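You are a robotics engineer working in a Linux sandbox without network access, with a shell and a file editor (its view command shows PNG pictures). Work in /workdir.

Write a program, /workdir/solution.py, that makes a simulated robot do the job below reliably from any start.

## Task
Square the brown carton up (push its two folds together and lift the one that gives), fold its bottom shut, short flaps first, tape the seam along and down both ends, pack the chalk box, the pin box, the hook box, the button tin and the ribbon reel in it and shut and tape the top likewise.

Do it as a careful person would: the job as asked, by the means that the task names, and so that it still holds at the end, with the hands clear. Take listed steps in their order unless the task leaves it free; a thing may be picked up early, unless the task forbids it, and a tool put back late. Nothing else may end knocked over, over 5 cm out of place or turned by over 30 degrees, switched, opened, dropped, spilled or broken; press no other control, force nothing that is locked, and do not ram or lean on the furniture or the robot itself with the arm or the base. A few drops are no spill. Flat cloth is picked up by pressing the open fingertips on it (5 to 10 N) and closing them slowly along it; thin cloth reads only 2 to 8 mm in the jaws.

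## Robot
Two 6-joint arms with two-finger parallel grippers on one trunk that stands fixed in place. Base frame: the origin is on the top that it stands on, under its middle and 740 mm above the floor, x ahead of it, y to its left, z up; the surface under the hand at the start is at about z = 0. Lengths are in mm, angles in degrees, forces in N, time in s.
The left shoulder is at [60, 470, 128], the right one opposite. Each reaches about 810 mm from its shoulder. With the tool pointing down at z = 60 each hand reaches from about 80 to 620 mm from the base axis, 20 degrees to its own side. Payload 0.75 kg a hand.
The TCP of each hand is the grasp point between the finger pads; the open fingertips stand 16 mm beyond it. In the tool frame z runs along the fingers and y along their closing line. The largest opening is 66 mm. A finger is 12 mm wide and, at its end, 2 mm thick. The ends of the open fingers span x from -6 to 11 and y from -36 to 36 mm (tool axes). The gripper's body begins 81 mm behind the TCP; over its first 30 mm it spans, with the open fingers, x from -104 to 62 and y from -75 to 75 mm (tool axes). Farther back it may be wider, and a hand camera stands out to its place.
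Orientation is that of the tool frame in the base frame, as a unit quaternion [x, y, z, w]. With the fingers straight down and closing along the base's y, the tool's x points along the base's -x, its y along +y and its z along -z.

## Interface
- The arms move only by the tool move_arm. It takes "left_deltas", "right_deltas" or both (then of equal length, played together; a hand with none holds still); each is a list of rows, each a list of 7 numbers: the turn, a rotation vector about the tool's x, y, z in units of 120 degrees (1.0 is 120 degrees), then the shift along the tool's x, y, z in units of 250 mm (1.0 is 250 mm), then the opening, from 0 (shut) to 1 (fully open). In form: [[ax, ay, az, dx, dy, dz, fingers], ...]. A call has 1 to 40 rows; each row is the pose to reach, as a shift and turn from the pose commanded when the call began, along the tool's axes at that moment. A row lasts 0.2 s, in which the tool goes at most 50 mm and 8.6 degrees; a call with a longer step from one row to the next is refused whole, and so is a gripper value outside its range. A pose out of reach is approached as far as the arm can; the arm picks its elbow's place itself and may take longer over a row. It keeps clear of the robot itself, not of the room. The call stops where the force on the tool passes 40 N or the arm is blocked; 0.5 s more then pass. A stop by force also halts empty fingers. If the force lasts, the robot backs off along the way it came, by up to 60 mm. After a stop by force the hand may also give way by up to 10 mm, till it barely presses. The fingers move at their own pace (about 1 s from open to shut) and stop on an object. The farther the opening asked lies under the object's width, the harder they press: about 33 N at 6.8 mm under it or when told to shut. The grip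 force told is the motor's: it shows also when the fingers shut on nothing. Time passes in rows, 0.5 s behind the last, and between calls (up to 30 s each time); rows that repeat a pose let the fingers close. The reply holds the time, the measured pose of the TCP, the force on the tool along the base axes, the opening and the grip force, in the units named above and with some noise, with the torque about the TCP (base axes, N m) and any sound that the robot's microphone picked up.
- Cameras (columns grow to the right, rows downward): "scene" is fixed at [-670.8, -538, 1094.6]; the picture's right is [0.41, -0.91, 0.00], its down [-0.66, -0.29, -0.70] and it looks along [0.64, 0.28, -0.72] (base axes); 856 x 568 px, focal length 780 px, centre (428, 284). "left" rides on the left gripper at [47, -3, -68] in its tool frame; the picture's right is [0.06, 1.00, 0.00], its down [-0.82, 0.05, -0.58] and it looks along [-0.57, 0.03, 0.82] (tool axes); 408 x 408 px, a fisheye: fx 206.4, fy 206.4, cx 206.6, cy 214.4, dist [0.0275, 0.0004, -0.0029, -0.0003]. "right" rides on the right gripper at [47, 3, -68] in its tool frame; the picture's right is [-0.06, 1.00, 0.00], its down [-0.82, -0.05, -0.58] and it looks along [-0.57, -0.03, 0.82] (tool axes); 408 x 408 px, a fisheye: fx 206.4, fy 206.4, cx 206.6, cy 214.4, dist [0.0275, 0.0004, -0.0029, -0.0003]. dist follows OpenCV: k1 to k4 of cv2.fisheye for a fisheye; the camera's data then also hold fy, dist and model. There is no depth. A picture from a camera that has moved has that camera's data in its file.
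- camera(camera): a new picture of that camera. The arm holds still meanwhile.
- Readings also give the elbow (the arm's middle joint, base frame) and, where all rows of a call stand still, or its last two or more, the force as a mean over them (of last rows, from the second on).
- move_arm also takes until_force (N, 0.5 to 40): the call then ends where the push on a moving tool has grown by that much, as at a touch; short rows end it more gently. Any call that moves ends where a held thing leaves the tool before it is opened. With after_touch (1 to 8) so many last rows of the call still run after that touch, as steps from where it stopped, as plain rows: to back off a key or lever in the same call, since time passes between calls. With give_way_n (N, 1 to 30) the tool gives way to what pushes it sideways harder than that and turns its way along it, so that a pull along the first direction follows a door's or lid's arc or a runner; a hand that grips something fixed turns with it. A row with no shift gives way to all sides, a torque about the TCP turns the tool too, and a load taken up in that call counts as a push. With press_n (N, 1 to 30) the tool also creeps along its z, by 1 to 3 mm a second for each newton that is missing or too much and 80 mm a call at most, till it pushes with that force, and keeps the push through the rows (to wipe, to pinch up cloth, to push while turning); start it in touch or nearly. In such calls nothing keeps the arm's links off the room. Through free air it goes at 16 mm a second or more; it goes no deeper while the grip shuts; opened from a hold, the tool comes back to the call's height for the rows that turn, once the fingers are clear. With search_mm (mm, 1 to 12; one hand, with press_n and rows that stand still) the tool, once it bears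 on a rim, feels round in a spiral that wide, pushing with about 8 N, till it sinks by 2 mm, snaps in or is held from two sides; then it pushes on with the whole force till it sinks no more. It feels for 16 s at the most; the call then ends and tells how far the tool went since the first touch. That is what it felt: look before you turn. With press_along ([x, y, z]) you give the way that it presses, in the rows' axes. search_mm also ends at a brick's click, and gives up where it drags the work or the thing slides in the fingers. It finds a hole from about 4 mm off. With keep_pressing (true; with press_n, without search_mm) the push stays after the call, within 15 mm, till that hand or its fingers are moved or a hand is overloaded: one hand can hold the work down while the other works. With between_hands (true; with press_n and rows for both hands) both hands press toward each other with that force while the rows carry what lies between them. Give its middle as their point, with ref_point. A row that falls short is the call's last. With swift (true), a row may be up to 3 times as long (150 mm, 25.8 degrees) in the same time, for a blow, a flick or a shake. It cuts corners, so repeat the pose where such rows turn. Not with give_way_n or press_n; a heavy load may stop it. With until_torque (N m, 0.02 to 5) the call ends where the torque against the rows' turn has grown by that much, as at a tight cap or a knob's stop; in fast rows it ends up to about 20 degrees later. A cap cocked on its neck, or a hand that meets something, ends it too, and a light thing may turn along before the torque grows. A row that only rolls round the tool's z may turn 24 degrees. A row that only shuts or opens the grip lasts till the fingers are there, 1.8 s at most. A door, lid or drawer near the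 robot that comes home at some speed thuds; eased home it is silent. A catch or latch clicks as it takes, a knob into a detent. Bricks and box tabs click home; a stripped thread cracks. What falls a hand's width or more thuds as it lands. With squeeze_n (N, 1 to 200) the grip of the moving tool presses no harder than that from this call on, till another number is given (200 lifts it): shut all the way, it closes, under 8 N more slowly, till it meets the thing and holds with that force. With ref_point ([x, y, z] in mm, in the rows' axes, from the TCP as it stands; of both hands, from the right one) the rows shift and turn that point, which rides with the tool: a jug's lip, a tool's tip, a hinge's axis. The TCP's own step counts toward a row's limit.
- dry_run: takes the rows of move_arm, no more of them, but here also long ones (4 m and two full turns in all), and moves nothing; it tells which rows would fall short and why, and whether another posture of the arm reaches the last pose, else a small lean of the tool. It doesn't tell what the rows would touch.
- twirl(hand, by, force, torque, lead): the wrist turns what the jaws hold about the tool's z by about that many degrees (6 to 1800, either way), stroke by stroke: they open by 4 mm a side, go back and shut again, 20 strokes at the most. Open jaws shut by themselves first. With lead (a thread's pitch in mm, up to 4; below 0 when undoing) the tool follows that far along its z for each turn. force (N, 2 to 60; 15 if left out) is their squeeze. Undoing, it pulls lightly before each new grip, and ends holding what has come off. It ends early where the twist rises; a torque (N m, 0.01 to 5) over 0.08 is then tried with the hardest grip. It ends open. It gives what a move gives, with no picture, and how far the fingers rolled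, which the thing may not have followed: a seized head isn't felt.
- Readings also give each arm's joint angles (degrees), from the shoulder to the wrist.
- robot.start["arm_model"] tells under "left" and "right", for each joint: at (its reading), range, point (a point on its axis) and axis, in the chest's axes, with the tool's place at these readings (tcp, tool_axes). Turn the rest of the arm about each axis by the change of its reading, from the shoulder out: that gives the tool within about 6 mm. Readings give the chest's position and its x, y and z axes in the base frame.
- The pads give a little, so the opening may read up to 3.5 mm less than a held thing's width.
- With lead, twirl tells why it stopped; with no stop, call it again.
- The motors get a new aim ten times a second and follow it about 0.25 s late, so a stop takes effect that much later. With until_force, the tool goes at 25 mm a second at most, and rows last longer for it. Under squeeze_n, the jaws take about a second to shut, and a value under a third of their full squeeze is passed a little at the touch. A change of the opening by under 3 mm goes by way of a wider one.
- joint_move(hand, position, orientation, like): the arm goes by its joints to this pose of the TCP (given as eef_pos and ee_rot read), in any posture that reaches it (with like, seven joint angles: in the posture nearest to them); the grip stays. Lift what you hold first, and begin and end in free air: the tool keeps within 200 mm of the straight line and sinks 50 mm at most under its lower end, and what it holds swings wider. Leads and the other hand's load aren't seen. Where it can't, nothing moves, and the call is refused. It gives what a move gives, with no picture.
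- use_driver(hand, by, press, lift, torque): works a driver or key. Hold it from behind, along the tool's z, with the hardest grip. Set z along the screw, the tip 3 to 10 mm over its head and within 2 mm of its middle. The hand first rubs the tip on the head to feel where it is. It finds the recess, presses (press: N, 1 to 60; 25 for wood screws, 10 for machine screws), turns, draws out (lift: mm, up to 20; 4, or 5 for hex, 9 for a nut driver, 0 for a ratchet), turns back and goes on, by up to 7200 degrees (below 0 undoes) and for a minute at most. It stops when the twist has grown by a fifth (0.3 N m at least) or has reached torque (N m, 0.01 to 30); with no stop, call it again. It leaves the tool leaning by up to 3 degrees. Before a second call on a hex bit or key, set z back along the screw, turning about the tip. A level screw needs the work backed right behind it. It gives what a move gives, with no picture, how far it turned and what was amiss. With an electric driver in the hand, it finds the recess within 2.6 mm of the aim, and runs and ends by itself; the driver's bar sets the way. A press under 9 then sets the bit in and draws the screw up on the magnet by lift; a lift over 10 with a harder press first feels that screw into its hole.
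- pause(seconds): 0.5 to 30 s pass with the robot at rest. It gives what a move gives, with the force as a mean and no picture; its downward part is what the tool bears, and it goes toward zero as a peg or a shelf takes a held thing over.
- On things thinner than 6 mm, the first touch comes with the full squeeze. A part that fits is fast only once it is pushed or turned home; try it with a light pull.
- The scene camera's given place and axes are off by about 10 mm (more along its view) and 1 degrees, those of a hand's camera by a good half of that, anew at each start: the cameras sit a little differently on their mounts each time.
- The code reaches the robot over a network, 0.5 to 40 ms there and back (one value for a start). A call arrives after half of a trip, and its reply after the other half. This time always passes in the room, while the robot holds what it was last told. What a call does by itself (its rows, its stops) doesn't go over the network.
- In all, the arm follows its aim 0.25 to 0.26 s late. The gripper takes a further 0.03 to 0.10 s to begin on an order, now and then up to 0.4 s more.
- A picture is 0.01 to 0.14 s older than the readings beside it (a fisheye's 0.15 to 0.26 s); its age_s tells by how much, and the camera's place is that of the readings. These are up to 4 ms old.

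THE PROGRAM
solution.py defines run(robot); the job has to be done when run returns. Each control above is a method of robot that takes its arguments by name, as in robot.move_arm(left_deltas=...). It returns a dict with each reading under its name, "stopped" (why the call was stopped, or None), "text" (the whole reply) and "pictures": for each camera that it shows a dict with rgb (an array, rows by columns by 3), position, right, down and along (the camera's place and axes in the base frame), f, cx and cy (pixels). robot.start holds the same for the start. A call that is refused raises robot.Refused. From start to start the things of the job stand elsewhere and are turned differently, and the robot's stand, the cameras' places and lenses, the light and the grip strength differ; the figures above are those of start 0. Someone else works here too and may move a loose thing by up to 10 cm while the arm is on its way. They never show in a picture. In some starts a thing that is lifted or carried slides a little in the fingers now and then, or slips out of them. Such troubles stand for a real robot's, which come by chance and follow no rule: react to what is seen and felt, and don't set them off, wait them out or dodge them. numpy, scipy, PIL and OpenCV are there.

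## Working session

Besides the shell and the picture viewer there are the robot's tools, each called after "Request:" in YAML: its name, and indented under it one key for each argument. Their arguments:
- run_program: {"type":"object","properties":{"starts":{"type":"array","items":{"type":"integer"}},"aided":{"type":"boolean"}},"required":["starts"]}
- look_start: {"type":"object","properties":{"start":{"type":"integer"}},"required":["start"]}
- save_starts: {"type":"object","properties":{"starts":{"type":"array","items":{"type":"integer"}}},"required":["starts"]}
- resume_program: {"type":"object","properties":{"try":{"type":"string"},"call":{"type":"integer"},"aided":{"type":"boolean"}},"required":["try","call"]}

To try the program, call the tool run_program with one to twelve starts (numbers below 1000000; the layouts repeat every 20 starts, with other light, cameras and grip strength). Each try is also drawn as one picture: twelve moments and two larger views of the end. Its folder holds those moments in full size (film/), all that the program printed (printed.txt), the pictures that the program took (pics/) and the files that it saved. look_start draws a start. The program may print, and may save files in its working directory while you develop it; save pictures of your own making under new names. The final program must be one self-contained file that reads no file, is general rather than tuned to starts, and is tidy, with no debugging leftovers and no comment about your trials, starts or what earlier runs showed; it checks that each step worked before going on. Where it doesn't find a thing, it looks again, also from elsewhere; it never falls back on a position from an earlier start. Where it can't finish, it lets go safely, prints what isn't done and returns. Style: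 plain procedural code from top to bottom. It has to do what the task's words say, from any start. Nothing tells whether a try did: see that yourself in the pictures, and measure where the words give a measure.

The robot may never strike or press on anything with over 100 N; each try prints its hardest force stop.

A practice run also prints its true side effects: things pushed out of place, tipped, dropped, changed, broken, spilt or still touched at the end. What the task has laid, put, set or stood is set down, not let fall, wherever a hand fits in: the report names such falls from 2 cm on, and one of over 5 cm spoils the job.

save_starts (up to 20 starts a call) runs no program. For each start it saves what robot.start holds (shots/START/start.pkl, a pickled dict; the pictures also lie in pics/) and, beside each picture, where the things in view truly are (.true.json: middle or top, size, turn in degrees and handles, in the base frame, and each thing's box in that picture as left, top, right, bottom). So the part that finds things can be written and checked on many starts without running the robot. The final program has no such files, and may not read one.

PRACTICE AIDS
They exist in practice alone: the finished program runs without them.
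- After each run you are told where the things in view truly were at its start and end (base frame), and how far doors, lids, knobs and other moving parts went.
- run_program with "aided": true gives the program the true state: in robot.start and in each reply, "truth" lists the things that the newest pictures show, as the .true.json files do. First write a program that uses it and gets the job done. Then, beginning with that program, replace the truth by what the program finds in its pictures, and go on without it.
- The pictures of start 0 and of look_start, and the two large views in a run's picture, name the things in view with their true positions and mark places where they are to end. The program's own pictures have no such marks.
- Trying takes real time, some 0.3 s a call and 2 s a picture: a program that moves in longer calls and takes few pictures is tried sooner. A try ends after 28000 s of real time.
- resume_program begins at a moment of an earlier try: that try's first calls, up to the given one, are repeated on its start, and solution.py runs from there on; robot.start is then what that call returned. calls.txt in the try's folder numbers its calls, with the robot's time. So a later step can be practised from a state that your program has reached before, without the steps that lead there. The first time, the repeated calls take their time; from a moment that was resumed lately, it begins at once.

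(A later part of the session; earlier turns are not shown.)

```bash
cd /workdir && sed -n 1,260p src/p2.py
```

```text
# ---------------------------------------------------------------- finding a shape in pictures

View = namedtuple('View', 'p R hand focal centre dist hsv shades hidden')
Paint = namedtuple('Paint', 'hue spread saturation pale', defaults=[False])
Fit = namedtuple('Fit', 'pose values match')


def view_of(shot, hand):
    """A hand camera's picture, white-balanced on its grey parts. The black robot hides what is behind it."""
    rgb = cv2.GaussianBlur(shot['rgb'].astype(np.float32), (0, 0), 0.7)
    top = rgb.max(axis=2)
    grey = rgb[(rgb.min(axis=2) > 0.78 * top) & (top > 70) & (top < 252)]
    white = np.median(grey, axis=0) if len(grey) > 500 else np.full(3, 150, np.float32)
    rgb *= 1 + (white.mean() / white - 1) * np.clip((258 - top[..., None]) / 20, 0, 1)
    light = rgb.mean(axis=2, keepdims=True)
    hsv = cv2.cvtColor(rgb, cv2.COLOR_RGB2HSV)
    black = (top < 75) & (np.ptp(rgb, axis=2) < 9 + 0.2 * top)
    return View(*camera_pose(shot), hand, np.array([shot['f'], shot['fy']]), np.array([shot['cx'], shot['cy']]), shot['dist'], hsv,
                np.dstack([(rgb - light) / (light + 25), 0.6 * np.log(light + 25)]),
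                cv2.morphologyEx(black.astype(np.float32), cv2.MORPH_OPEN, np.ones((5, 5))))


def corrected(view, error):
    """The camera where it truly stands, given the errors of its arm."""
    mount = rig.mount[view.hand]
    R = view.R @ mount.R.T
    tool = bent(view.hand, Pose(view.p - R @ mount.p, R), error[:6])
    return view._replace(p=local(tool, *(mount.p + error[9:])), R=tool.R @ turn_by(error[6:9]) @ mount.R)


def fisheye(view, angle):
    return angle * np.polyval([*view.dist[::-1], 1], angle ** 2)


def project(view, points):
    ray = (points - view.p) @ view.R
    aside = np.hypot(ray[..., 0], ray[..., 1]) + 1e-9
    return view.centre + view.focal * ray[..., :2] * (fisheye(view, np.arctan2(aside, ray[..., 2])) / aside)[..., None]


def improved(misfit, change, doubt, weight, blur):
    """One robust least-squares step for unknowns that are each doubted by so much. Also returns the misfit that remains."""
    gaps = misfit(change)
    slopes = np.array([(misfit(change + nudged) - gaps) * 100 for nudged in np.diag(doubt / 100)]).T
    step = np.zeros(len(doubt))
    for _ in range(6):
        trust = weight / (1 + ((gaps + slopes @ step) / blur) ** 2) ** 2 / max(1, blur / 2) ** 2
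        step = -np.linalg.solve(slopes.T * trust @ slopes + np.eye(len(doubt)), slopes.T * trust @ gaps + change / doubt)
    return change + step * doubt, gaps + slopes @ step


def sample(image, pixels, outside=0.):
    flat = pixels.reshape(-1, pixels.shape[-2], 2).astype(np.float32)
    parts = [cv2.remap(image, flat[first:first + 30000], None, cv2.INTER_LINEAR, borderValue=outside)
             for first in range(0, len(flat), 30000)]
    return np.concatenate(parts).reshape(pixels.shape[:-1] + image.shape[2:])


def painted(view, paint):
    """1 where a picture has that colour, 0 where it has another and 0.5 where it is hidden."""
    hue, saturation = view.hsv[..., 0], view.hsv[..., 1]
    share = (np.clip((paint.spread - np.abs(wrapped(hue - paint.hue))) / 4 + 0.5, 0, 1)
             * np.clip(3 * saturation / paint.saturation - 2, 0, 1))
    if paint.pale:
        share = np.maximum(share, np.clip(3 - saturation / 0.06, 0, 1))
    return np.where(view.hidden > 0, 0.5, share).astype(np.float32)


def rim_points(faces):
    """Points along the sides of convex faces, and the step from each to the next."""
    points, steps = [], []
    for face in faces:
        count = 40 // len(face)
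        sides = np.roll(face, -1, axis=0) - face
        points.append((face + sides * (np.arange(count)[:, None, None] + 0.5) / count).reshape(-1, 3))
        steps.append(np.tile(sides / count, (count, 1)))
    return np.vstack(points), np.vstack(steps)


def first_hit(faces, eye, points):
    """How far towards each point a line of sight meets the nearest face: 1 at the point, infinite for none."""
    nearest = np.full(len(points), np.inf)
    for face in faces:
        normal = np.cross(face[1] - face[0], face[2] - face[1])
        share = (face[0] - eye) @ normal / ((points - eye) @ normal + 1e-9)
        inward = np.cross(normal, np.roll(face, -1, axis=0) - face)
        inside = ((eye + share[:, None] * (points - eye)) @ inward.T >= (face * inward).sum(axis=1)).all(axis=1)
        nearest = np.where(inside & (share > 0), np.minimum(nearest, share), nearest)
    return nearest


def rims_from(eye, faces):
    """The rim points; across each a unit vector, outwards on the silhouette; which are visible, and which on the silhouette."""
    points, steps = rim_points(faces)
    across = np.cross(steps, points - eye)
    across /= np.linalg.norm(across, axis=1, keepdims=True) + 1e-9
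    distance = np.linalg.norm(points - eye, axis=1)
    visible = first_hit(faces, eye, points) > 1 - 4 / distance
    ahead, behind = (np.isfinite(first_hit(faces, eye, points + across * side * distance[:, None] / 150)) for side in (1, -1))
    return points, np.where(ahead[:, None], -across, across), visible, visible & (ahead != behind)


def posed(pose, faces):
    return [pose.p + np.asarray(face, float) @ pose.R.T for face in faces]


def search(views, faces, paint, near, reach, swivel, step=10):
    """Tries level shifts and turns of a pose for that colour inside the shape's silhouette and another outside."""
    offsets = np.arange(-reach, reach + 1, step)
    shifts = np.array([[x, y, 0.] for x in offsets for y in offsets])
    probes = []
    for view in views:
        points, outwards, _, silhouette = rims_from(view.p, posed(near, faces))
        points, outwards = points[silhouette], outwards[silhouette]
        inner = np.vstack([points - outwards * step * 0.8, (points + points.mean(axis=0)) / 2])
        probes.append((view, cv2.GaussianBlur(painted(view, paint), (0, 0), 2), inner - near.p, points + outwards * step - near.p))
    best = (-np.inf, near)
    for angle in np.arange(-swivel, swivel + 1, 6):
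        R = turn(Z, angle)
        score = np.mean([sign * sample(mask, project(view, near.p + shifts[:, None] + part @ R.T), 0.5).mean(axis=1)
                         for view, mask, inner, outer in probes for sign, part in ((2, inner), (-2, outer))], axis=0)
        if score.max() > best[0]:
            best = (score.max(), Pose(near.p + shifts[score.argmax()], R @ near.R))
    return best[1]


def edges_near(view, mask, faces, blur):
    """For each rim point: the pixel of the likeliest edge across it, that direction, the edge's strength, and its weight."""
    points, across, visible, silhouette = rims_from(view.p, faces)
    pixels = project(view, points)
    along = project(view, points + rim_points(faces)[1] * 0.1) - pixels
    spacing = np.linalg.norm(along, axis=1, keepdims=True) + 1e-9
    normal = along[:, ::-1] * [1, -1] / spacing
    normal *= np.sign(((project(view, points + across) - pixels) * normal).sum(axis=1, keepdims=True))
    offsets = np.arange(-2.5 * blur - 3, 2.5 * blur + 3.1, 0.5)
    lines = pixels[:, None] + normal[:, None] * offsets[:, None]
    shades, colour = sample(view.shades, lines), sample(mask, lines)
    strength = np.linalg.norm(shades[:, 8:-4] - shades[:, 4:-8], axis=2)
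    strength = strength / (strength + 0.1)
    strength[silhouette] *= np.clip(0.4 + 0.8 * (colour[:, :-12] - colour[:, 12:]), 0.1, 1.2)[silhouette]
    hidden = cv2.dilate(sample(view.hidden, lines, 1.), np.ones((1, 13)))[:, 6:-6]
    score = strength * (hidden < 0.3) * np.exp(-0.5 * (offsets[6:-6] / blur) ** 2)
    peak = (strength >= cv2.dilate(strength, np.ones((1, 5)))) * score
    best = peak.argmax(axis=1)
    weight = (silhouette if blur > 5 else visible) * (hidden[:, hidden.shape[1] // 2] < 0.3) * np.minimum(1, 2 * spacing[:, 0])
    rows = np.arange(len(points))
    return lines[rows, best + 6], normal, peak[rows, best], weight


def refine(views, shape, paint, near, values=(), doubt=(), blurs=(9, 6, 4, 3, 2, 1.5, 1.5)):
    """Lays a shape's rims on the pictures' edges by its level pose and its own values. The match is the share that fits."""
    def state(change):
        return Pose(near.p + level(change), turn(Z, change[2]) @ near.R), np.add(values, change[3:])

    def faces(change):
        pose, own = state(change)
        return posed(pose, shape(*own))

    def misfit(change):
        points = rim_points(faces(change))[0]
        return ((np.concatenate([project(view, points) for view in views]) - targets) * normals).sum(axis=1)

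    masks = [painted(view, paint) for view in views]
    change = np.zeros(3 + len(values))
    for blur in blurs:
        found = [edges_near(view, mask, faces(change), blur) for view, mask in zip(views, masks)]
        targets, normals, strength, weight = map(np.concatenate, zip(*found))
        change, gaps = improved(misfit, change, np.array([40., 40., 20., *doubt]), weight * strength, blur)
    return Fit(*state(change), weight @ ((strength > 0.2) & (np.abs(gaps) < 1.5)) / (weight.sum() + 5))


def colour_patch(views, paint, near, reach):
    """The middle of the best lone patch of a colour, about as big as a fist, on the level of a point."""
    offsets = np.arange(-reach - 80, reach + 81, 4.)
    grid = near + X * offsets[:, None, None] + Y * offsets[None, :, None]
    shares = np.array([sample(painted(view, paint), project(view, grid), 0.5) for view in views])
    share = (shares * (shares != 0.5)).sum(axis=0) / ((shares != 0.5).sum(axis=0) + 0.2)
    score = (cv2.GaussianBlur(share, (0, 0), 4) - 1.5 * cv2.GaussianBlur(share, (0, 0), 10))[20:-20, 20:-20]
    return grid[20:-20, 20:-20][np.unravel_index(score.argmax(), score.shape)]


# ---------------------------------------------------------------- measuring the arms' errors

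# joint angles from which the hand cameras see the bench and the room, with the wrists turned every way
SURVEY = [(5, 5, 60, 35, 110, 20), (20, -10, 75, 25, 100, 45), (30, -15, 90, 40, 70, 60), (40, 10, 60, 0, 118, 140),
          (45, 15, 50, 20, 118, 70), (50, -10, 80, 0, 90, 0), (55, -10, 90, -40, 65, -30), (55, -5, 70, -30, 100, -70),
          (60, 10, 60, 10, 112, -40), (35, 5, 55, -20, 115, -40)]
ARM_DOUBT = np.array([0.7, 0.5, 0.5, 2.3, 1.8, 2., 0.5, 0.5, 0.5, 4., 4., 7.])


def look(hand):
    return corrected(view_of(rig.robot.camera(camera=hand)['pictures'][hand], hand), rig.error[hand])


def landmarks(view):
    """The picture's distinctive spots: their directions in the camera's axes and their descriptions."""
    grey = np.clip((view.shades[..., 3] - 1.95) * 175, 0, 255).astype(np.uint8)
    clear = (cv2.dilate(view.hidden, np.ones((7, 7))) == 0).astype(np.uint8)
    spots, marks = cv2.SIFT_create(700, contrastThreshold=0.02, enable_precise_upscale=True).detectAndCompute(grey, clear)
    flat = (np.array([spot.pt for spot in spots]) - view.centre) / view.focal
    radius, angles = np.linalg.norm(flat, axis=1) + 1e-9, np.linspace(0, 1.6, 400)
    angle = np.interp(radius, fisheye(view, angles), angles)
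    return np.column_stack([flat * (np.sin(angle) / radius)[:, None], np.cos(angle)]), np.sqrt(marks / marks.sum(axis=1, keepdims=True))


def shared_landmarks(views):
    """For each spot that shows in two pictures: the numbers of the pictures, and its direction in each."""
    found = [landmarks(view) for view in views]
    pairs, directions = [], []
    for i, j in combinations(range(len(views)), 2):
        (rays, marks), (other_rays, other_marks) = found[i], found[j]
        one, other, baseline = rays @ views[i].R.T, other_rays @ views[j].R.T, unit(views[j].p - views[i].p)
        plane = np.cross(baseline, one)
        may_meet = ((np.abs(plane @ other.T) < 0.2 * np.linalg.norm(plane, axis=1, keepdims=True))
                    & ((one @ baseline)[:, None] > other @ baseline - 0.2) & (one @ other.T > 0))
        unlike = np.sqrt(np.abs(2 - 2 * may_meet * (marks @ other_marks.T)))
        best, (least, second) = unlike.argmin(axis=1), np.partition(unlike, 1, axis=1)[:, :2].T
        sure = (least < np.minimum(0.75 * second, 0.45)) & (unlike.argmin(axis=0)[best] == np.arange(len(best)))
        pairs += [(i, j)] * sure.sum()
        directions += zip(rays[sure], other_rays[best[sure]])
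    return np.array(pairs), np.array(directions)


def arm_errors(views):
    """The errors under which the lines of sight to shared spots meet, and how many of them then do."""
    pairs, directions = shared_landmarks(views)

    def misfit(change):
        cameras = [corrected(view, change[:12] if view.hand == LEFT else change[12:]) for view in views]
        places, axes = np.array([camera.p for camera in cameras])[pairs], np.array([camera.R for camera in cameras])[pairs]
        rays = np.einsum('nvij,nvj->nvi', axes, directions)
        planes = np.cross((places[:, 1] - places[:, 0])[:, None], rays)
        return views[0].focal[0] * (planes[:, 0] * rays[:, 1]).sum(axis=1) / np.linalg.norm(planes, axis=(1, 2))

    change = np.zeros(24)
    for blur in (20, 12, 8, 5, 3, 2, 1.5, 1, 0.7, 0.7):
        change, gaps = improved(misfit, change, np.tile(ARM_DOUBT, 2), 0.6, blur)
    return {LEFT: change[:12], RIGHT: change[12:]}, np.abs(gaps) < 1


def calibrate():
    """Finds the errors of the joints and camera mounts from a look round."""
    nudge(RIGHT, Z * (345 - rig.aim[RIGHT].p[2]))
    views = []
    for change in (0, [-4, 0, 0, 5, -8, -15]):
        for q in SURVEY:
            swing(**{hand: pose_for(hand, np.add(q, change)) for hand in SHOULDER}, hold=2)
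            views += [look(hand) for hand in SHOULDER]
        errors, met = arm_errors(views)
        if met.sum() > 1000 and met.mean() > 0.5:
            rig.error = errors
            rig.aim = {hand: bent(hand, pose, errors[hand][:6]) for hand, pose in rig.aim.items()}
            return
    raise Trouble('the pictures do not tell where the hands truly are')


# ---------------------------------------------------------------- the things

HALF_LENGTH, HALF_WIDTH, FLAP = 114., 79., 75.  # the carton from outside
BOTTOM_UP, UPRIGHT = 121., 48.  # height of the walls' middle
```

```bash
cd /workdir && sed -n 260,520p src/p2.py
```

```text
BOTTOM_UP, UPRIGHT = 121., 48.  # height of the walls' middle
SHORT_CREASE, LONG_CREASE, LID = 41.5, 45.5, 49.  # above the walls' middle
UP, SHUT = (0, 0, 0, 0), (88, 88, 92, 92)  # angles of the left, right, far and near flap
FLAP_STATES = [UP, (-40, -40, 0, 0), (-40, -40, 92, 92), (50, 50, 92, 92), SHUT]
BOARD = np.array([135., 100., 12.])  # half length, half width, height
GUN_HEIGHT = 29.
GUN_GRIP = 50.  # ahead of the handle's middle; a drooping gun then comes to rest with its handle under the hand's bracket
HUB, ROLLER = np.array([131., 26.5, 0.]), np.array([236., -34., GUN_HEIGHT])  # from the middle of the gun's handle
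BROWN, RED, GUN_COLOURS = Paint(33, 14, 0.2), Paint(0, 15, 0.25), Paint(18, 30, 0.6)
Item = namedtuple('Item', 'length width height round paint')
ITEMS = {'chalk box': Item(62., 55., 28., False, Paint(52, 10, 0.2)), 'button tin': Item(56., 56., 28., True, RED),
         'hook box': Item(60., 45., 25., False, Paint(145, 30, 0.15)), 'ribbon reel': Item(56., 56., 28., True, Paint(322, 17, 0.2, pale=True)),
         'pin box': Item(66., 42., 22., False, Paint(215, 25, 0.2))}


def oblong(first, last, half_width, *heights):
    return [np.array([[first, -half_width, z], [last, -half_width, z], [last, half_width, z], [first, half_width, z]]) for z in heights]


def disc(centre, radius, *heights):
    return [np.array([[centre[0] + radius * cos(angle), centre[1] + radius * sin(angle), z] for angle in range(0, 360, 18)])
            for z in heights]


def board_shape():
    return oblong(-BOARD[0], BOARD[0], BOARD[1], 0, BOARD[2])


def item_shape(size):
    if size.round:
        return disc(Z, size.width / 2, 0, size.height)
    return oblong(-size.length / 2, size.length / 2, size.width / 2, 0, size.height)


def gun_shape(neck=70):
    """The red hub and handle, then the roll of tape."""
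    return disc(HUB, 37.3, 54.3) + oblong(-60, neck, 11, 20, 38) + disc(HUB, 53.5, 4, 54)


def sleeve_shape(angle):
    """The carton lying on a long wall, its short walls at an angle to it."""
    lean = 150 * np.array([cos(angle), 0, sin(angle)]) + Z * 4
    ends = np.array([[-112., 0, 2], [112., 0, 2]])
    ring = [ends[0], ends[1], ends[1] + lean, ends[0] + lean, ends[0]]
    return [np.array([one - Y * 119, other - Y * 119, other + Y * 119, one + Y * 119]) for one, other in zip(ring, ring[1:])]


def carton_shape(middle, shear, left, right, far, near):
    """The standing carton with its upper flaps at these angles: 0 is upright and 90 shut."""
    across = np.array([sin(shear), cos(shear), 0])
    faces = []
    for out, along, crease, angle in ((across * 78, X * 113, LONG_CREASE, left), (-across * 78, X * 113, LONG_CREASE, right),
                                      (X * 113, across * 78, SHORT_CREASE, far), (-X * 113, across * 78, SHORT_CREASE, near)):
        top, inwards = out + Z * (middle + crease + 1), -unit(out - unit(along) * (out @ unit(along)))
        faces.append(np.array([out - along, out + along, top + along, top - along]))
        tip, along = top + (FLAP + 1) * (Z * cos(angle) + inwards * sin(angle)), along - unit(along) * 4
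        faces.append(np.array([top - along, top + along, tip + along, tip - along]))
    return faces


def fit_board(views, near, reach, swivel):
    return refine(views, board_shape, BROWN, search(views, board_shape(), BROWN, near, reach, swivel))


def fit_item(views, name, near, reach):
    """Finds it by its colour, which its sides may lack in the shade."""
    size = ITEMS[name]
    shape, colour = item_shape(size), size.paint._replace(pale=False)
    starts = [Pose(colour_patch(views, colour, near.p + Z * size.height, reach) - Z * size.height, near.R)]
    if not size.round:
        found = [search(views, faces, colour, starts[0], 16, 90, 4) for faces in (shape, shape[1:])]
        starts = [Pose(pose.p, turn(Z, angle) @ pose.R) for pose in found for angle in (0, 90)]
    return max((refine(views, lambda: shape, size.paint, pose, blurs=(5, 4, 3, 2, 1.5, 1.5)) for pose in starts), key=lambda fit: fit.match)


def fit_sleeve(views, near, reach, swivel, angles):
    return max((refine(views, sleeve_shape, BROWN, search(views, sleeve_shape(angle), BROWN, near, reach, swivel), [angle], [angle / 8])
                for angle in angles), key=lambda fit: fit.match)


def fit_carton(views, near, reach, swivel, middle, flaps):
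    def shape(*values):
        return carton_shape(middle, *values)

    return max((refine(views, shape, BROWN, search(views, shape(shear, *flaps), BROWN, near, reach, swivel), [shear, *flaps], [4, 10, 10, 10, 10])
                for shear in ((0, -12, 12) if flaps[2] < 45 else (0,))), key=lambda fit: fit.match)


def flap_angle(views, fit, middle, flap):
    """A flap's fitted angle, or quite another if its free rims clearly lie on edges only there."""
    masks, rims = [painted(view, BROWN) for view in views], 80 * flap + 40 + np.flatnonzero(np.arange(40) % 4)

    def support(angle):
        faces = posed(fit.pose, carton_shape(middle, *np.where(np.arange(5) == flap + 1, angle, fit.values)))
        strength, weight = np.hstack([np.array(edges_near(view, mask, faces, 1.5)[2:])[:, rims] for view, mask in zip(views, masks)])
        return (strength @ weight + 2) / (weight.sum() + 8)

    fitted = fit.values[flap + 1]
    if support(fitted) > 0.43:
        return fitted
    other = max(range(-66, 130, 3), key=support)
    return other if support(other) > max(0.42, support(fitted) + 0.13) else fitted


def fit_gun(views, near, reach, swivel):
    pose = search(views, gun_shape()[:3], RED, near, reach, 2 * swivel)
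    return refine(views, gun_shape, RED, search(views, gun_shape()[:3], RED, pose, 12, 6, 4), blurs=(4, 3, 3, 2, 2, 1.5, 1.5))


def gun_grasp(gun):
    ahead = gun.R[:, 0]
    return Pose(local(gun, GUN_GRIP, 0, GUN_HEIGHT), slanted(ahead, 39, ahead))


def fit_grip(view, tool):
    """The held gun's pose in the tool's frame. It may have drooped round the fingertips, or slid between them."""
    lying = placed(0, 0, 0)
    grasp = gun_grasp(lying)

    def drooped(angle, rise):
        return Pose(grasp.p + Z * rise - turn(Y, angle) @ grasp.p, turn(Y, angle))

    view = view._replace(**chained(grasp, inverse(tool), view)._asdict())
    best = max((refine([view], lambda *own: posed(drooped(*own), gun_shape(100)), GUN_COLOURS, lying, [angle, 0], [8, 4],
                       (20, 14, 9, 6, 4, 3, 2, 2)) for angle in (0, 7, 14)), key=lambda fit: fit.match)
    return best._replace(pose=chained(inverse(grasp), best.pose, drooped(*best.values)))


# ---------------------------------------------------------------- looking

def viewpoint(hand, target, distance, slant, aside=0, camera_side=None):
    """A tool pose that looks at a point, slanted away from the shoulder as near to the wish as the arm allows, and from aside."""
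    back = unit(level(SHOULDER[hand] - target))
    ahead = np.cross(Z, back) * MIRROR[hand]
    poses = []
    for change in sorted(range(-40, 41, 5), key=abs):
        R = pointing(-Z - back * tan(slant + change) - ahead * tan(aside), back if camera_side is None else camera_side)
        poses.append(Pose(target - R[:, 2] * distance, R))
    return max(poses, key=lambda pose: min(joint_room(hand, pose), 9))


def look_from(**poses):
    for hand in poses:
        rig.opening[hand] = FULL_OPENING
    swing(**poses, hold=2)
    return [look(hand) for hand in poses]


def see(name, take, fit, near, sure=True):
    """Fits a thing to pictures taken of its likely place. Where it isn't there, it searches widely and looks from elsewhere."""
    for aside in (0, 10, -8, 16, 4):
        views = take(near, aside)
        found = fit(views, near, 40, 18) if sure else None
        if not sure or found.match < 0.65:
            wide = fit(views, near, 150, 60 if sure else 90)
            found = wide if not sure or wide.match > found.match + 0.1 else found
        if found.match > 0.5 and apart(found.pose, near)[0] < 70:
            return found, views
        if found.match > 0.4:
            near, sure = found.pose, True
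    raise Trouble(f'the {name} is not to be seen')


def look_down_on(place, aside, distance=300):
    """Two pictures by the left hand, as a shiny top may glare in one."""
    return (look_from(left=viewpoint(LEFT, place.p, distance, -10, aside))
            + look_from(left=viewpoint(LEFT, place.p, distance, 10, aside + 15, X + Y)))


def on_board(board, point):
    return (np.abs((point - board.p) @ board.R)[:2] < BOARD[:2]).all()


def item_fitter(name, board):
    def fit(views, place, reach, swivel=0):
        item = fit_item(views, name, Pose(level(place.p) + Z * BOARD[2], place.R), reach)
        return item if on_board(board, item.pose.p) else fit_item(views, name, shifted(item.pose, -Z * BOARD[2]), 20)
    return fit


def see_item(name, near, board):
    return see(name, lambda place, aside: look_down_on(place, aside, 220), item_fitter(name, board), near)[0].pose


def see_goods(near, names, sure=True):
    """The board, and the named items on or beside it."""
    found, views = see('board', look_down_on, fit_board, near, sure)
    board, items = alike(found.pose, near), {}
    for name in names:
        found = item_fitter(name, board)(views, board, 240)
        items[name] = found.pose if found.match > 0.5 else see_item(name, found.pose if found.match > 0.3 else board, board)
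    return board, items


def see_sleeve(near, angles, sure=True):
    """The lying carton, and the angle to which it is open."""
    def take(place, aside):
        spot = local(place, 60, 0, 70 * sin(angles[0]))
        return look_from(right=viewpoint(RIGHT, spot, 310, 0, aside, -X))

    found, _ = see('carton', take, lambda *where: fit_sleeve(*where, angles), near, sure)
    return found.pose, found.values[0]


def see_carton(near, middle, flaps, hands=(LEFT, RIGHT)):
    """The standing carton, and the angles of its flaps, which need not be the expected ones."""
    def take(place, aside):
        return look_from(**{hand: viewpoint(hand, local(place, z=middle + 40), 280, 30, aside + 10) for hand in hands})

    def fit(*where):
        expected = fit_carton(*where, middle, flaps)
        others = [fit_carton(*where, middle, state) for state in FLAP_STATES if expected.match < 0.55]
        return max([expected] + others, key=lambda one: one.match)

    found, views = see('carton', take, fit, near)
    in_sight = 4 if found.values[2] < 40 else 2
    return found.pose, np.array([flap_angle(views, found, middle, flap) for flap in range(in_sight)] + list(SHUT[in_sight:]))


def see_gun(near, sure=True):
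    def take(place, aside):
        return look_from(right=viewpoint(RIGHT, local(place, 100), 270, 0, aside))

    return see('tape gun', take, fit_gun, near, sure)[0].pose


def see_grip(known=None):
    """The held gun's pose in the tool's frame."""
    for _ in range(3):
        found = fit_grip(look(RIGHT), pose_of(RIGHT))
        if found.match > 0.55:
            return found.pose
        if known and width_of(RIGHT) > 15:
            return known
        nudge(RIGHT, Z * 15, hold=2)
    raise Trouble('the tape gun is not in the hand')


def lies_in(box, name):
    """Whether an item's colour shows inside the carton."""
    view, = look_from(left=Pose(local(box, 0, 10, 215), slanted(-box.R[:, 1], 8, box.R[:, 1])))
    grid = box.p + np.array([[x, y, 55] for x in range(-104, 105, 4) for y in range(-72, 73, 4)]) @ box.R.T
    return (sample(painted(view, ITEMS[name].paint._replace(pale=False)), project(view, grid)) > 0.7).sum() > 15


def end_views(box, middle):
    """The far end as the left hand sees it, and the near end as the right one does."""
    far = Pose(local(box, 185, 95, middle + 90), slanted(-Y, 10, unit(Y + 0.5 * X)))
    near = Pose(local(box, -225, -85, middle + 90), slanted(Y, 10, -unit(Y + 0.5 * X)))
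    swing(left=shifted(far, Z * 90 - X * 40 + Y * 40), right=shifted(near, Z * 90 + X * 60 - Y * 50))
    views = look_from(left=far, right=near)
    swing(left=shifted(far, Z * 90 - X * 40 + Y * 40), right=shifted(near, Z * 90 + X * 60 - Y * 50))
    return views
```

```bash
cd /workdir && sed -n 1,400p src/p3.py
```

```text
# ---------------------------------------------------------------- sliding things about

WORK = placed(200, -20, 15)  # where both hands reach the carton and the tape gun passes the camera pole
STATIONS = [(x, y) for x in range(130, 251, 15) for y in range(180, 331, 15)]  # for the board, left of the carton


def drag(ways, force):
    """Presses the fingertips of one or both hands on a thing and slides it along their ways. It takes two hands to turn it."""
    swing(**{hand: shifted(way[0], Z * 70) for hand, way in ways.items()})
    move(**{hand: shifted(way[0], Z * 20) for hand, way in ways.items()})
    settle(*ways)
    for hand in ways:
        touch(hand, -Z, 45)
    give = {hand: Z * (rig.aim[hand].p[2] - way[0].p[2]) for hand, way in ways.items()}
    push = dict.fromkeys(ways, 0.)
    paths = {hand: ways[hand][:1] * 3 + path + path[-1:] * 2 for hand, path in in_steps(ways, 30, 6).items()}
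    for step in range(1, min(map(len, paths.values())) * (max(offset[2] for offset in give.values()) < 14)):
        for hand, path in paths.items():
            push[hand] += np.clip(force - force_on(hand)[2], -10, 10) * 0.8
            give[hand] += 0.7 * level(path[step - 1].p - pose_of(hand).p) * (step > 2)
        if not move(**{hand: shifted(path[step], give[hand] - Z * push[hand] * softness(hand, path[step].p))
                       for hand, path in paths.items()}, mm=11, deg=3, may_stop=True):
            break
    move(**{hand: [Pose(pose_of(hand).p + Z * rise, rig.aim[hand].R) for rise in (5, 70)] for hand in ways})


def fingers_on(hand, pose, spot, side):
    """Fingertips on a spot of a thing with the camera towards one of its sides; they slant where that helps the arm."""
    point, side = local(pose, *spot), pose.R @ side
    inward = level(SHOULDER[hand] - point)
    slant = np.interp(np.linalg.norm(inward), [170, 300, 500, 600], [22, 0, 0, -18]) * (side @ unit(inward))
    return tips_at(point, slanted(side, slant, side))


def slide(hand, spot, side, way, opening, force):
    """Drags a thing by one spot through a list of its poses."""
    rig.opening[hand] = opening
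    drag({hand: [fingers_on(hand, pose, spot, side) for pose in way]}, force)


def towards_shoulder(hand, pose, spot):
    return pose.R.T @ unit(level(SHOULDER[hand] - local(pose, *spot)))


def gap_to(name, item, points):
    """Level distance of points from an item's outline."""
    size = ITEMS[name]
    offset = ((points - item.p) @ item.R)[..., :2]
    if size.round:
        return np.linalg.norm(offset, axis=-1) - size.width / 2
    beyond = np.abs(offset) - [size.length / 2, size.width / 2]
    return np.linalg.norm(np.maximum(beyond, 0), axis=-1) + np.minimum(beyond.max(axis=-1), 0)


def flap_room(pose, box):
    """How far the hand's body is from the open carton."""
    return (np.abs((pose.p + HAND_CORNERS @ pose.R.T - box.p) @ box.R) - [HALF_LENGTH, 140, 168]).max(axis=1).min()


def free_spot(board, items, way, box):
    """A place on the board with room for two fingertips, from which a pull does not turn it; and the camera's side."""
    travel = board.R.T @ (way[-1].p - board.p)

    def worth(spot):
        tips = spot + np.outer([-32, 32], X)
        room = [(BOARD[:2] - np.abs(tips[:, :2])).min() + 10, 24]
        room += [gap_to(name, item, board.p + tips @ board.R.T).min() for name, item in items.items()]
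        return min(room) - 0.001 * abs(np.cross(spot, travel)[2]) - 0.01 * np.linalg.norm(spot[:2])

    def arm_room(spot, side):
        poses = [fingers_on(LEFT, pose, spot, side) for pose in way]
        room = [min(2 * joint_room(LEFT, shifted(pose, Z * 70)) - 6, base_room(LEFT, pose)) for pose in poses]
        return min(0, *room, *[0.5 * flap_room(pose, box) - 5 for pose in poses if box]) + 0.5 * board.R[:, 1] @ (Y - X) * side[1]

    spots = sorted((np.array([x, y, BOARD[2]]) for x in range(-100, 101, 10) for y in range(-70, 71, 5)), key=worth)
    return max(((spot, side) for spot in spots[-150:] for side in (Y, -Y)), key=lambda choice: worth(choice[0]) + arm_room(*choice))


def carried(items, board, place):
    """Where the items come to lie when the board is moved."""
    R = place.R @ board.R.T
    return {name: Pose(place.p + R @ (item.p - board.p), R @ item.R) if item.p[2] > 0 else item for name, item in items.items()}


def outline(pose, first, last, half_width):
    corners = [local(pose, x, y * half_width) for x, y in ((first, -1), (last, -1), (last, 1), (first, 1), (first, -1))]
    return np.vstack([np.linspace(*side, 12) for side in zip(corners, corners[1:])])


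def board_room(board, items, taken):
    """The board's least clearance from the points taken, the pole, the left arm's base and the back of the table."""
    beyond = np.abs((np.vstack([taken, [[48, 0, 0], [34, 34, 0], [0, 48, 0]]]) - board.p) @ board.R)[:, :2] - BOARD[:2]
    edge = outline(board, -BOARD[0], BOARD[0], BOARD[1])
    room = [beyond.max(axis=1).min(), (np.interp(edge[:, 1], [190, 260], [375, 320]) - edge[:, 0]).min()]
    return min(room + [gap_to(name, item, SHOULDER[LEFT]) - 95 for name, item in items.items()])


def slide_board(board, items, worth, enough, stations, box=None):
    """Slides the board to where it is worth most, till it is worth enough; returns it and the items as they then lie."""
    for attempt in range(5):
        places = [placed(x, y, yaw_of(board)) for x, y in stations]
        if worth(board, items) > enough:
            return board, items
        goal = max(places, key=lambda place: worth(place, carried(items, board, place)) - 0.02 * apart(place, board)[0])
        if worth(board, items) > worth(goal, carried(items, board, goal)) - 4 - 3 * attempt:
            return board, items
        way = [board, goal]
        if apart(board, goal)[0] > 150:
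            low = min(way, key=lambda pose: pose.p[1])
            way.insert(1, placed(min(low.p[0], 215), max(low.p[1], 110), yaw_of(board)))
        tried(slide, LEFT, *free_spot(board, items, way, box), way, 62, 16)
        board, items = see_goods(goal, items)
    raise Trouble('the board does not slide to its place')


def clear_board(board, items):
    """Makes room for squaring the carton up."""
    taken = np.vstack([outline(SQUARING, -140, 260, 122), outline(WORK, -HALF_LENGTH, HALF_LENGTH, HALF_WIDTH + 30)])
    under_hand = outline(SQUARING, -285, -235, 42)

    def worth(place, goods):
        return min(25, board_room(place, goods, taken), *[gap_to(name, item, under_hand).min() for name, item in goods.items()])

    return slide_board(board, items, worth, 8, STATIONS)[0]


def return_board(home, board):
    slide_board(*see_goods(board, []), lambda place, items: -apart(place, home)[0], -15, [home.p[:2]])


# ---------------------------------------------------------------- squaring up

SQUARING = placed(183, -45, -121)  # the wall that lies on the table, with the flat carton between pole and leaflet


def turning_grip(way):
    """The right hand's way on the flat carton: as far from the left fold as the arm's base, the pole and the leaflet allow."""
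    def poses(x, y):
        return [tips_at(local(pose, x, y, 13), SQUARING.R @ slanted(X, 3, X)) for pose in way]

    def worth(spot):
        room = [min(base_room(RIGHT, pose) - 15, pose.p[0] - 70, 215 - pose.p[0]) for pose in poses(*spot)]
        return spot[0] + 10 * min(0, *room)

    return poses(*max(((x, y) for x in range(60, 221, 20) for y in range(-80, 81, 20) if x > 130 or abs(y) > 50), key=worth))


def bring_sleeve(sleeve):
    """Slides the flat carton, whose x runs from its left fold to its right one, to where it is squared up."""
    for attempt in range(5):
        distance, angle = apart(sleeve, SQUARING)
        if distance < 9 + 2 * attempt and angle < 4 + attempt:
            return sleeve
        if sleeve.p[1] < -230:
            way = [sleeve, placed(70 + 0.4 * sleeve.p[0], -205, yaw_of(sleeve))]
            spot = [-35, 0, 12]
            tried(slide, RIGHT, spot, towards_shoulder(RIGHT, sleeve, spot), way, FULL_OPENING, 10)
        else:
            way = [sleeve, SQUARING]
            if sleeve.p[1] < -140:
                way.insert(1, placed(148, -130, (yaw_of(sleeve) + 3 * yaw_of(SQUARING)) / 4))
            rig.opening.update(left=0, right=0)
            tried(drag, {LEFT: [tips_at(local(pose, -90, 5, 9), SQUARING.R @ slanted(X, 33, -X)) for pose in way],
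                         RIGHT: turning_grip(way)}, 10)
            nudge(LEFT, Z * 80 + Y * 130)
        sleeve, _ = see_sleeve(way[-1], [2])
    raise Trouble('the flat carton does not slide to its place')


def squeeze_folds(u, start, force):
    """The right hand pushes the carton against the left one, keeping its height and line, till it bears with a force."""
    backstop = pose_of(LEFT).p
    for _ in range(24):
        off = start.p - pose_of(RIGHT).p
        push = force_on(RIGHT) @ u
        if push > force or off @ u > 65:
            return push > force
        given, backstop = level(backstop - pose_of(LEFT).p), pose_of(LEFT).p
        move(left=shifted(rig.aim[LEFT], given * 2 + u * 1.5 * (push > 5)),
             right=shifted(rig.aim[RIGHT], -u * (3 if push > 5 else 6) + (off - u * (off @ u)) * 0.8), mm=5)
    return False


def lift_fold(force):
    """Lifts the right fold round the left one, keeping up the squeeze, till it gives; else lays it down again."""
    span, way_back = np.linalg.norm(tips_of(RIGHT) - tips_of(LEFT)), []
    for _ in range(16):
        line = tips_of(RIGHT) - tips_of(LEFT)
        if np.linalg.norm(line) < span - 7:
            return True
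        along = unit(line)
        way_back.insert(0, Pose(pose_of(RIGHT).p - along * 6, rig.aim[RIGHT].R))
        nudge(RIGHT, unit(Z - along * along[2]) * 12 - along * np.clip(force - force_on(RIGHT) @ along, -4, 4) * 0.7, mm=7)
    move(right=way_back, mm=15)
    return False


def open_sleeve(sleeve, angle, height):
    """Pushes the two folds together and lifts the right one till the walls stand about square. Returns their right hinge.

    A flat carton gives most readily where the right fingertip meets it at the height of the crease."""
    u, v = sleeve.R[:, 0], sleeve.R[:, 1]
    flat = angle < 8
    left = tips_at(local(sleeve, -126, -12), slanted(u, 42, -v))
    right = tips_at(local(sleeve, 132 + 151 * cos(angle), -12, 0 if flat else 151 * sin(angle) - 3), slanted(-u, 4, u))
    rig.opening.update(left=0, right=0)
    swing(left=shifted(left, Z * 100), right=shifted(right, Z * 100))
    move(left=shifted(left, Z * 25), right=shifted(right, Z * 25))
    settle(LEFT, RIGHT)
    touch(LEFT, -Z, 45)
    left = Pose(left.p + Z * (pose_of(LEFT).p[2] - 4 - left.p[2]), left.R)
    if flat:
        touch(RIGHT, -Z, 45)
        right = Pose(right.p + Z * (pose_of(RIGHT).p[2] + height - right.p[2]), right.R)
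    move(left=left, right=right, hold=1)
    settle(RIGHT)
    squeezed = squeeze_folds(u, right, 23 if flat else 5)
    fold = Pose(pose_of(RIGHT).p - level(pose_of(LEFT).p), right.R)
    if not squeezed or flat and not lift_fold(26):
        move(**{hand: [Pose(pose_of(hand).p + u * away + Z * rise, rig.aim[hand].R) for rise in (3, 100)]
                for hand, away in ((LEFT, -6), (RIGHT, 6))}, mm=20)
        raise Trouble('the fold does not give')
    backstop, reached = level(pose_of(LEFT).p), np.degrees(np.arcsin(min(1, tips_of(RIGHT)[2] / 150)))
    left = Pose(backstop + Z * left.p[2] + u * 6, left.R)
    for now in [step for step in (20, 30, 45, 60, 75) if step > reached + 5] + [84]:
        arc = 150 * (u * (cos(now) - cos(angle)) + Z * (sin(now) - sin(angle)))
        move(left=left, right=shifted(fold, backstop + arc - u * 6), mm=8, hold=1)
    return level(pose_of(LEFT).p) + u * 238


def overbend(hinge, u):
    """Leans the walls over as far as they go, so that they spring back to square. Returns the pose of the wall below."""
    R = slanted(u, 26, u)

    def at(angle, sink):
        return tips_at(hinge + 153 * (u * cos(angle) + Z * sin(angle)) + u * 6 - Z * (6 + sink), R)

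    move(right=[at(90, 0), at(97, 8)], deg=4, mm=8, hold=1)
    out = shifted(rig.aim[LEFT], Z * 40 - u * 30)
    move(left=[out, shifted(out, Z * 130 - u * 80)], mm=20)
    move(right=[at(105, 10), at(115, 10)], mm=8)
    for _ in range(3):
        if tips_of(RIGHT)[2] > 119:
            move(right=[at(angle, 10) for angle in (125, 135, 150) if at(angle, 10).p[2] < rig.aim[RIGHT].p[2]], mm=5, until_force=15)
    hinge = level(pose_of(RIGHT).p + R[:, 2] * 16) + u * 102
    wait(25)
    move(right=[at(angle, min(8, (angle - 110) / 2)) for angle in (130, 120, 110, 100, 88, 76)], mm=10)
    nudge(RIGHT, Z * 80 + u * 20)
    return placed(*(hinge - u * 112)[:2], heading(u))


def square_up():
    """Returns the pose of the wall that the opened carton lies on, and the angle of the walls."""
    sleeve, angle = see_sleeve(placed(150, -270, -100), [2], sure=False)
    for height in (7.5, 5, 9, 7, 3):
        if angle < 8:
            sleeve = bring_sleeve(sleeve)
        opened = tried(lambda: overbend(open_sleeve(sleeve, angle, height), sleeve.R[:, 0]))
        sleeve, angle = see_sleeve(opened or sleeve, [90, 55, 25, 2] if opened else [2, 25, 55, 90])
        if abs(angle - 92) < 16:
            return sleeve, angle
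    raise Trouble('the carton does not stay square')


def push_past_pole(sleeve, angle):
    """Pushes the opened carton along till the right hand can get at its bottom flaps."""
    for _ in range(3):
        u = sleeve.R[:, 0]
        travel = (sleeve.p[1] + 170) / -u[1]
        if travel - 150 * cos(angle) < 10:
            return sleeve, angle
        start = tips_at(local(sleeve, -134, 0, 30), slanted(u, 45, -u))
        rig.opening[LEFT] = FULL_OPENING
        swing(left=shifted(start, Z * 60 - u * 20))
        move(left=start)
        settle(LEFT)
        nudge(LEFT, u * (travel + 18), mm=12, hold=1)
        nudge(LEFT, Z * 110 + Y * 230 + X * 60)
        sleeve, angle = see_sleeve(shifted(sleeve, u * travel), [80])
    raise Trouble('the carton does not slide past the camera pole')


def stand_on_top(sleeve, angle):
    """Takes the lying carton by its upper bottom flap and stands it at the work place, bottom up."""
    centre = local(sleeve, 151 * cos(angle), 0, 151 * sin(angle) - 73)
    hold = np.array([np.clip(48 - 90 * cos(angle), 20, 40), -100., 77.])
    grip = pointing([-sin(35) * cos(12), cos(35) * cos(12), -sin(12)], X)
    grasp = Pose(centre + sleeve.R @ hold, sleeve.R @ grip)
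    before = shifted(grasp, grasp.R[:, 2] * -70)
    rig.opening[RIGHT] = FULL_OPENING
    swing(right=shifted(before, Z * 35 - Y * 45))
    move(right=before)
    settle(RIGHT)
    move(right=grasp, hold=1)
    set_jaws(RIGHT, 0, squeeze_n=200)
    if width_of(RIGHT) < 1:
        raise Trouble('the hand has not got the flap')
    swivel = wrapped(yaw_of(WORK) + 180 - yaw_of(sleeve))
    path = []
    for tipped, moved, turned in ((20, 0, 0), (45, 0, 0), (70, 0.3, 0), (90, 0.75, 0.2), (90, 1, 0.6), (90, 1, 1)):
        R = turn(Z, swivel * turned) @ sleeve.R @ turn(X, -tipped)
        point = level(centre) * (1 - moved) + WORK.p * moved + Z * (120 * sin(tipped) + 79 * cos(tipped) + 20)
        path.append(Pose(point + R @ hold, R @ turn(X, min(12, tipped / 5)) @ grip))
    move(right=path, mm=20, deg=6)
    settle(RIGHT)
    nudge(RIGHT, -Z * 20, mm=6, hold=1)
    set_jaws(RIGHT, 40)
    nudge(RIGHT, Z * 70)


def stand_up(sleeve, angle):
    for _ in range(3):
        tried(lambda: stand_on_top(*push_past_pole(sleeve, angle)))
        if tried(see_carton, WORK, BOTTOM_UP, UP):
            return
        sleeve, angle = see_sleeve(sleeve, [90, 70])
    raise Trouble('the carton does not stand')


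# ---------------------------------------------------------------- flaps

def on_both_sides(at, steps):
    """Poses for both hands; side is 1 for the left hand and -1 for the right one."""
    return {hand: [at(side, *np.atleast_1d(step)) for step in steps] for hand, side in ((LEFT, 1), (RIGHT, -1))}


def swing_both(at, step):
    swing(**{hand: way[0] for hand, way in on_both_sides(at, [step]).items()})


def spread_long_flaps(box, middle, last):
    """Bends them outwards, which makes room for the hands. Each open hand straddles a flap."""
    def at(side, angle, rise=0):
        out = box.R[:, 1] * side
        tip = (local(box, 0, 73 * side, middle + LONG_CREASE + rise)
               + 45 * (Z * cos(angle) + out * sin(angle)) + 3 * (Z * sin(angle) - out * cos(angle)))
        return tips_at(tip + 33 * (out * cos(10) - Z * sin(10)), slanted(-out, 10, box.R[:, 0]))

    rig.opening.update(left=FULL_OPENING, right=FULL_OPENING)
    swing_both(at, (-25, 70))
    move(**on_both_sides(at, [(-25, 50)]))
    settle(LEFT, RIGHT)
    move(**on_both_sides(at, [(-25, 5)]), mm=15)
    settle(LEFT, RIGHT)
    move(**on_both_sides(at, np.linspace(-10, last, 8)), mm=7, hold=1)
    wait(2)
    move(**on_both_sides(at, [last - 25, last - 50, (last - 65, 20), (last - 65, 80)]), mm=15)


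# fingertips on their way round a short flap: inwards from the crease, height over it, slant of the hand. At first the
# finger's back overhangs the flap's edge like a wedge, which presses the carton on the table.
SHORT_FLAP_ARC = [(-45, 54, -20), (-22, 50, -20), (0, 40, -20), (16, 30, -12), (32, 17, 2), (42, 2, 16), (43, -14, 16),
                  (34, -30, 10), (22, -40, 4)]


def fold_short_flaps(box, middle):
    """Both at once, and far down into the carton, so that they spring back level."""
    def at(side, inwards, height, slant):
        out, own = box.R[:, 0] * side, box.R[:, 1] * side
        return tips_at(local(box, (110 - inwards) * side, 0, middle + SHORT_CREASE + height),
                       pointing(-Z - out * tan(slant) - own * tan(19), own))

    rig.opening.update(left=0, right=0)
    swing_both(at, (-40, 115, -20))
    move(**on_both_sides(at, SHORT_FLAP_ARC[:1]))
    settle(LEFT, RIGHT)
    follow(**on_both_sides(at, SHORT_FLAP_ARC[1:]))
    wait(14)
    move(**on_both_sides(at, [(34, -25, 10), (44, 0, 14), (44, 40, 14), (30, 115, 0)]), mm=12)


def bring_to_work(box, middle, flaps):
    """Both hands pinch the spread long flaps and slide the carton to the work place. The left hand keeps its hold."""
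    def at(side, place, angles, back=0):
        out, angle = place.R[:, 1] * side, -angles[0 if side > 0 else 1]
        R = slanted(-out, 20, place.R[:, 0])
        return Pose(local(place, 0, 77 * side, middle + LONG_CREASE) + (Z * cos(angle) + out * sin(angle)) * 54 - R[:, 2] * back, R)

    def both(*where):
        return {LEFT: [at(1, *where)], RIGHT: [at(-1, *where)]}

    rig.opening.update(left=56, right=56)
    swing(at(1, box, flaps, 75), at(-1, box, flaps, 75))
    move(**both(box, flaps, 48))
    settle(LEFT, RIGHT)
    move(**both(box, flaps), mm=15)
    move(**both(box, (-20, -20)), mm=8, hold=1)
    settle(LEFT, RIGHT)
    rig.opening.update(left=0, right=0)
    play({hand: [rig.aim[hand]] for hand in SHOULDER}, hold=5, squeeze_n=200)
    follow(**{hand: way * 3 for hand, way in both(WORK, (-20, -20)).items()}, deg=3)
    let_go_of_flap(RIGHT)
    nudge(LEFT, -Z * 6)
    return WORK


def let_go_of_flap(hand):
    set_jaws(hand, 40)
    nudge(hand, rig.aim[hand].R[:, 2] * -70)
```

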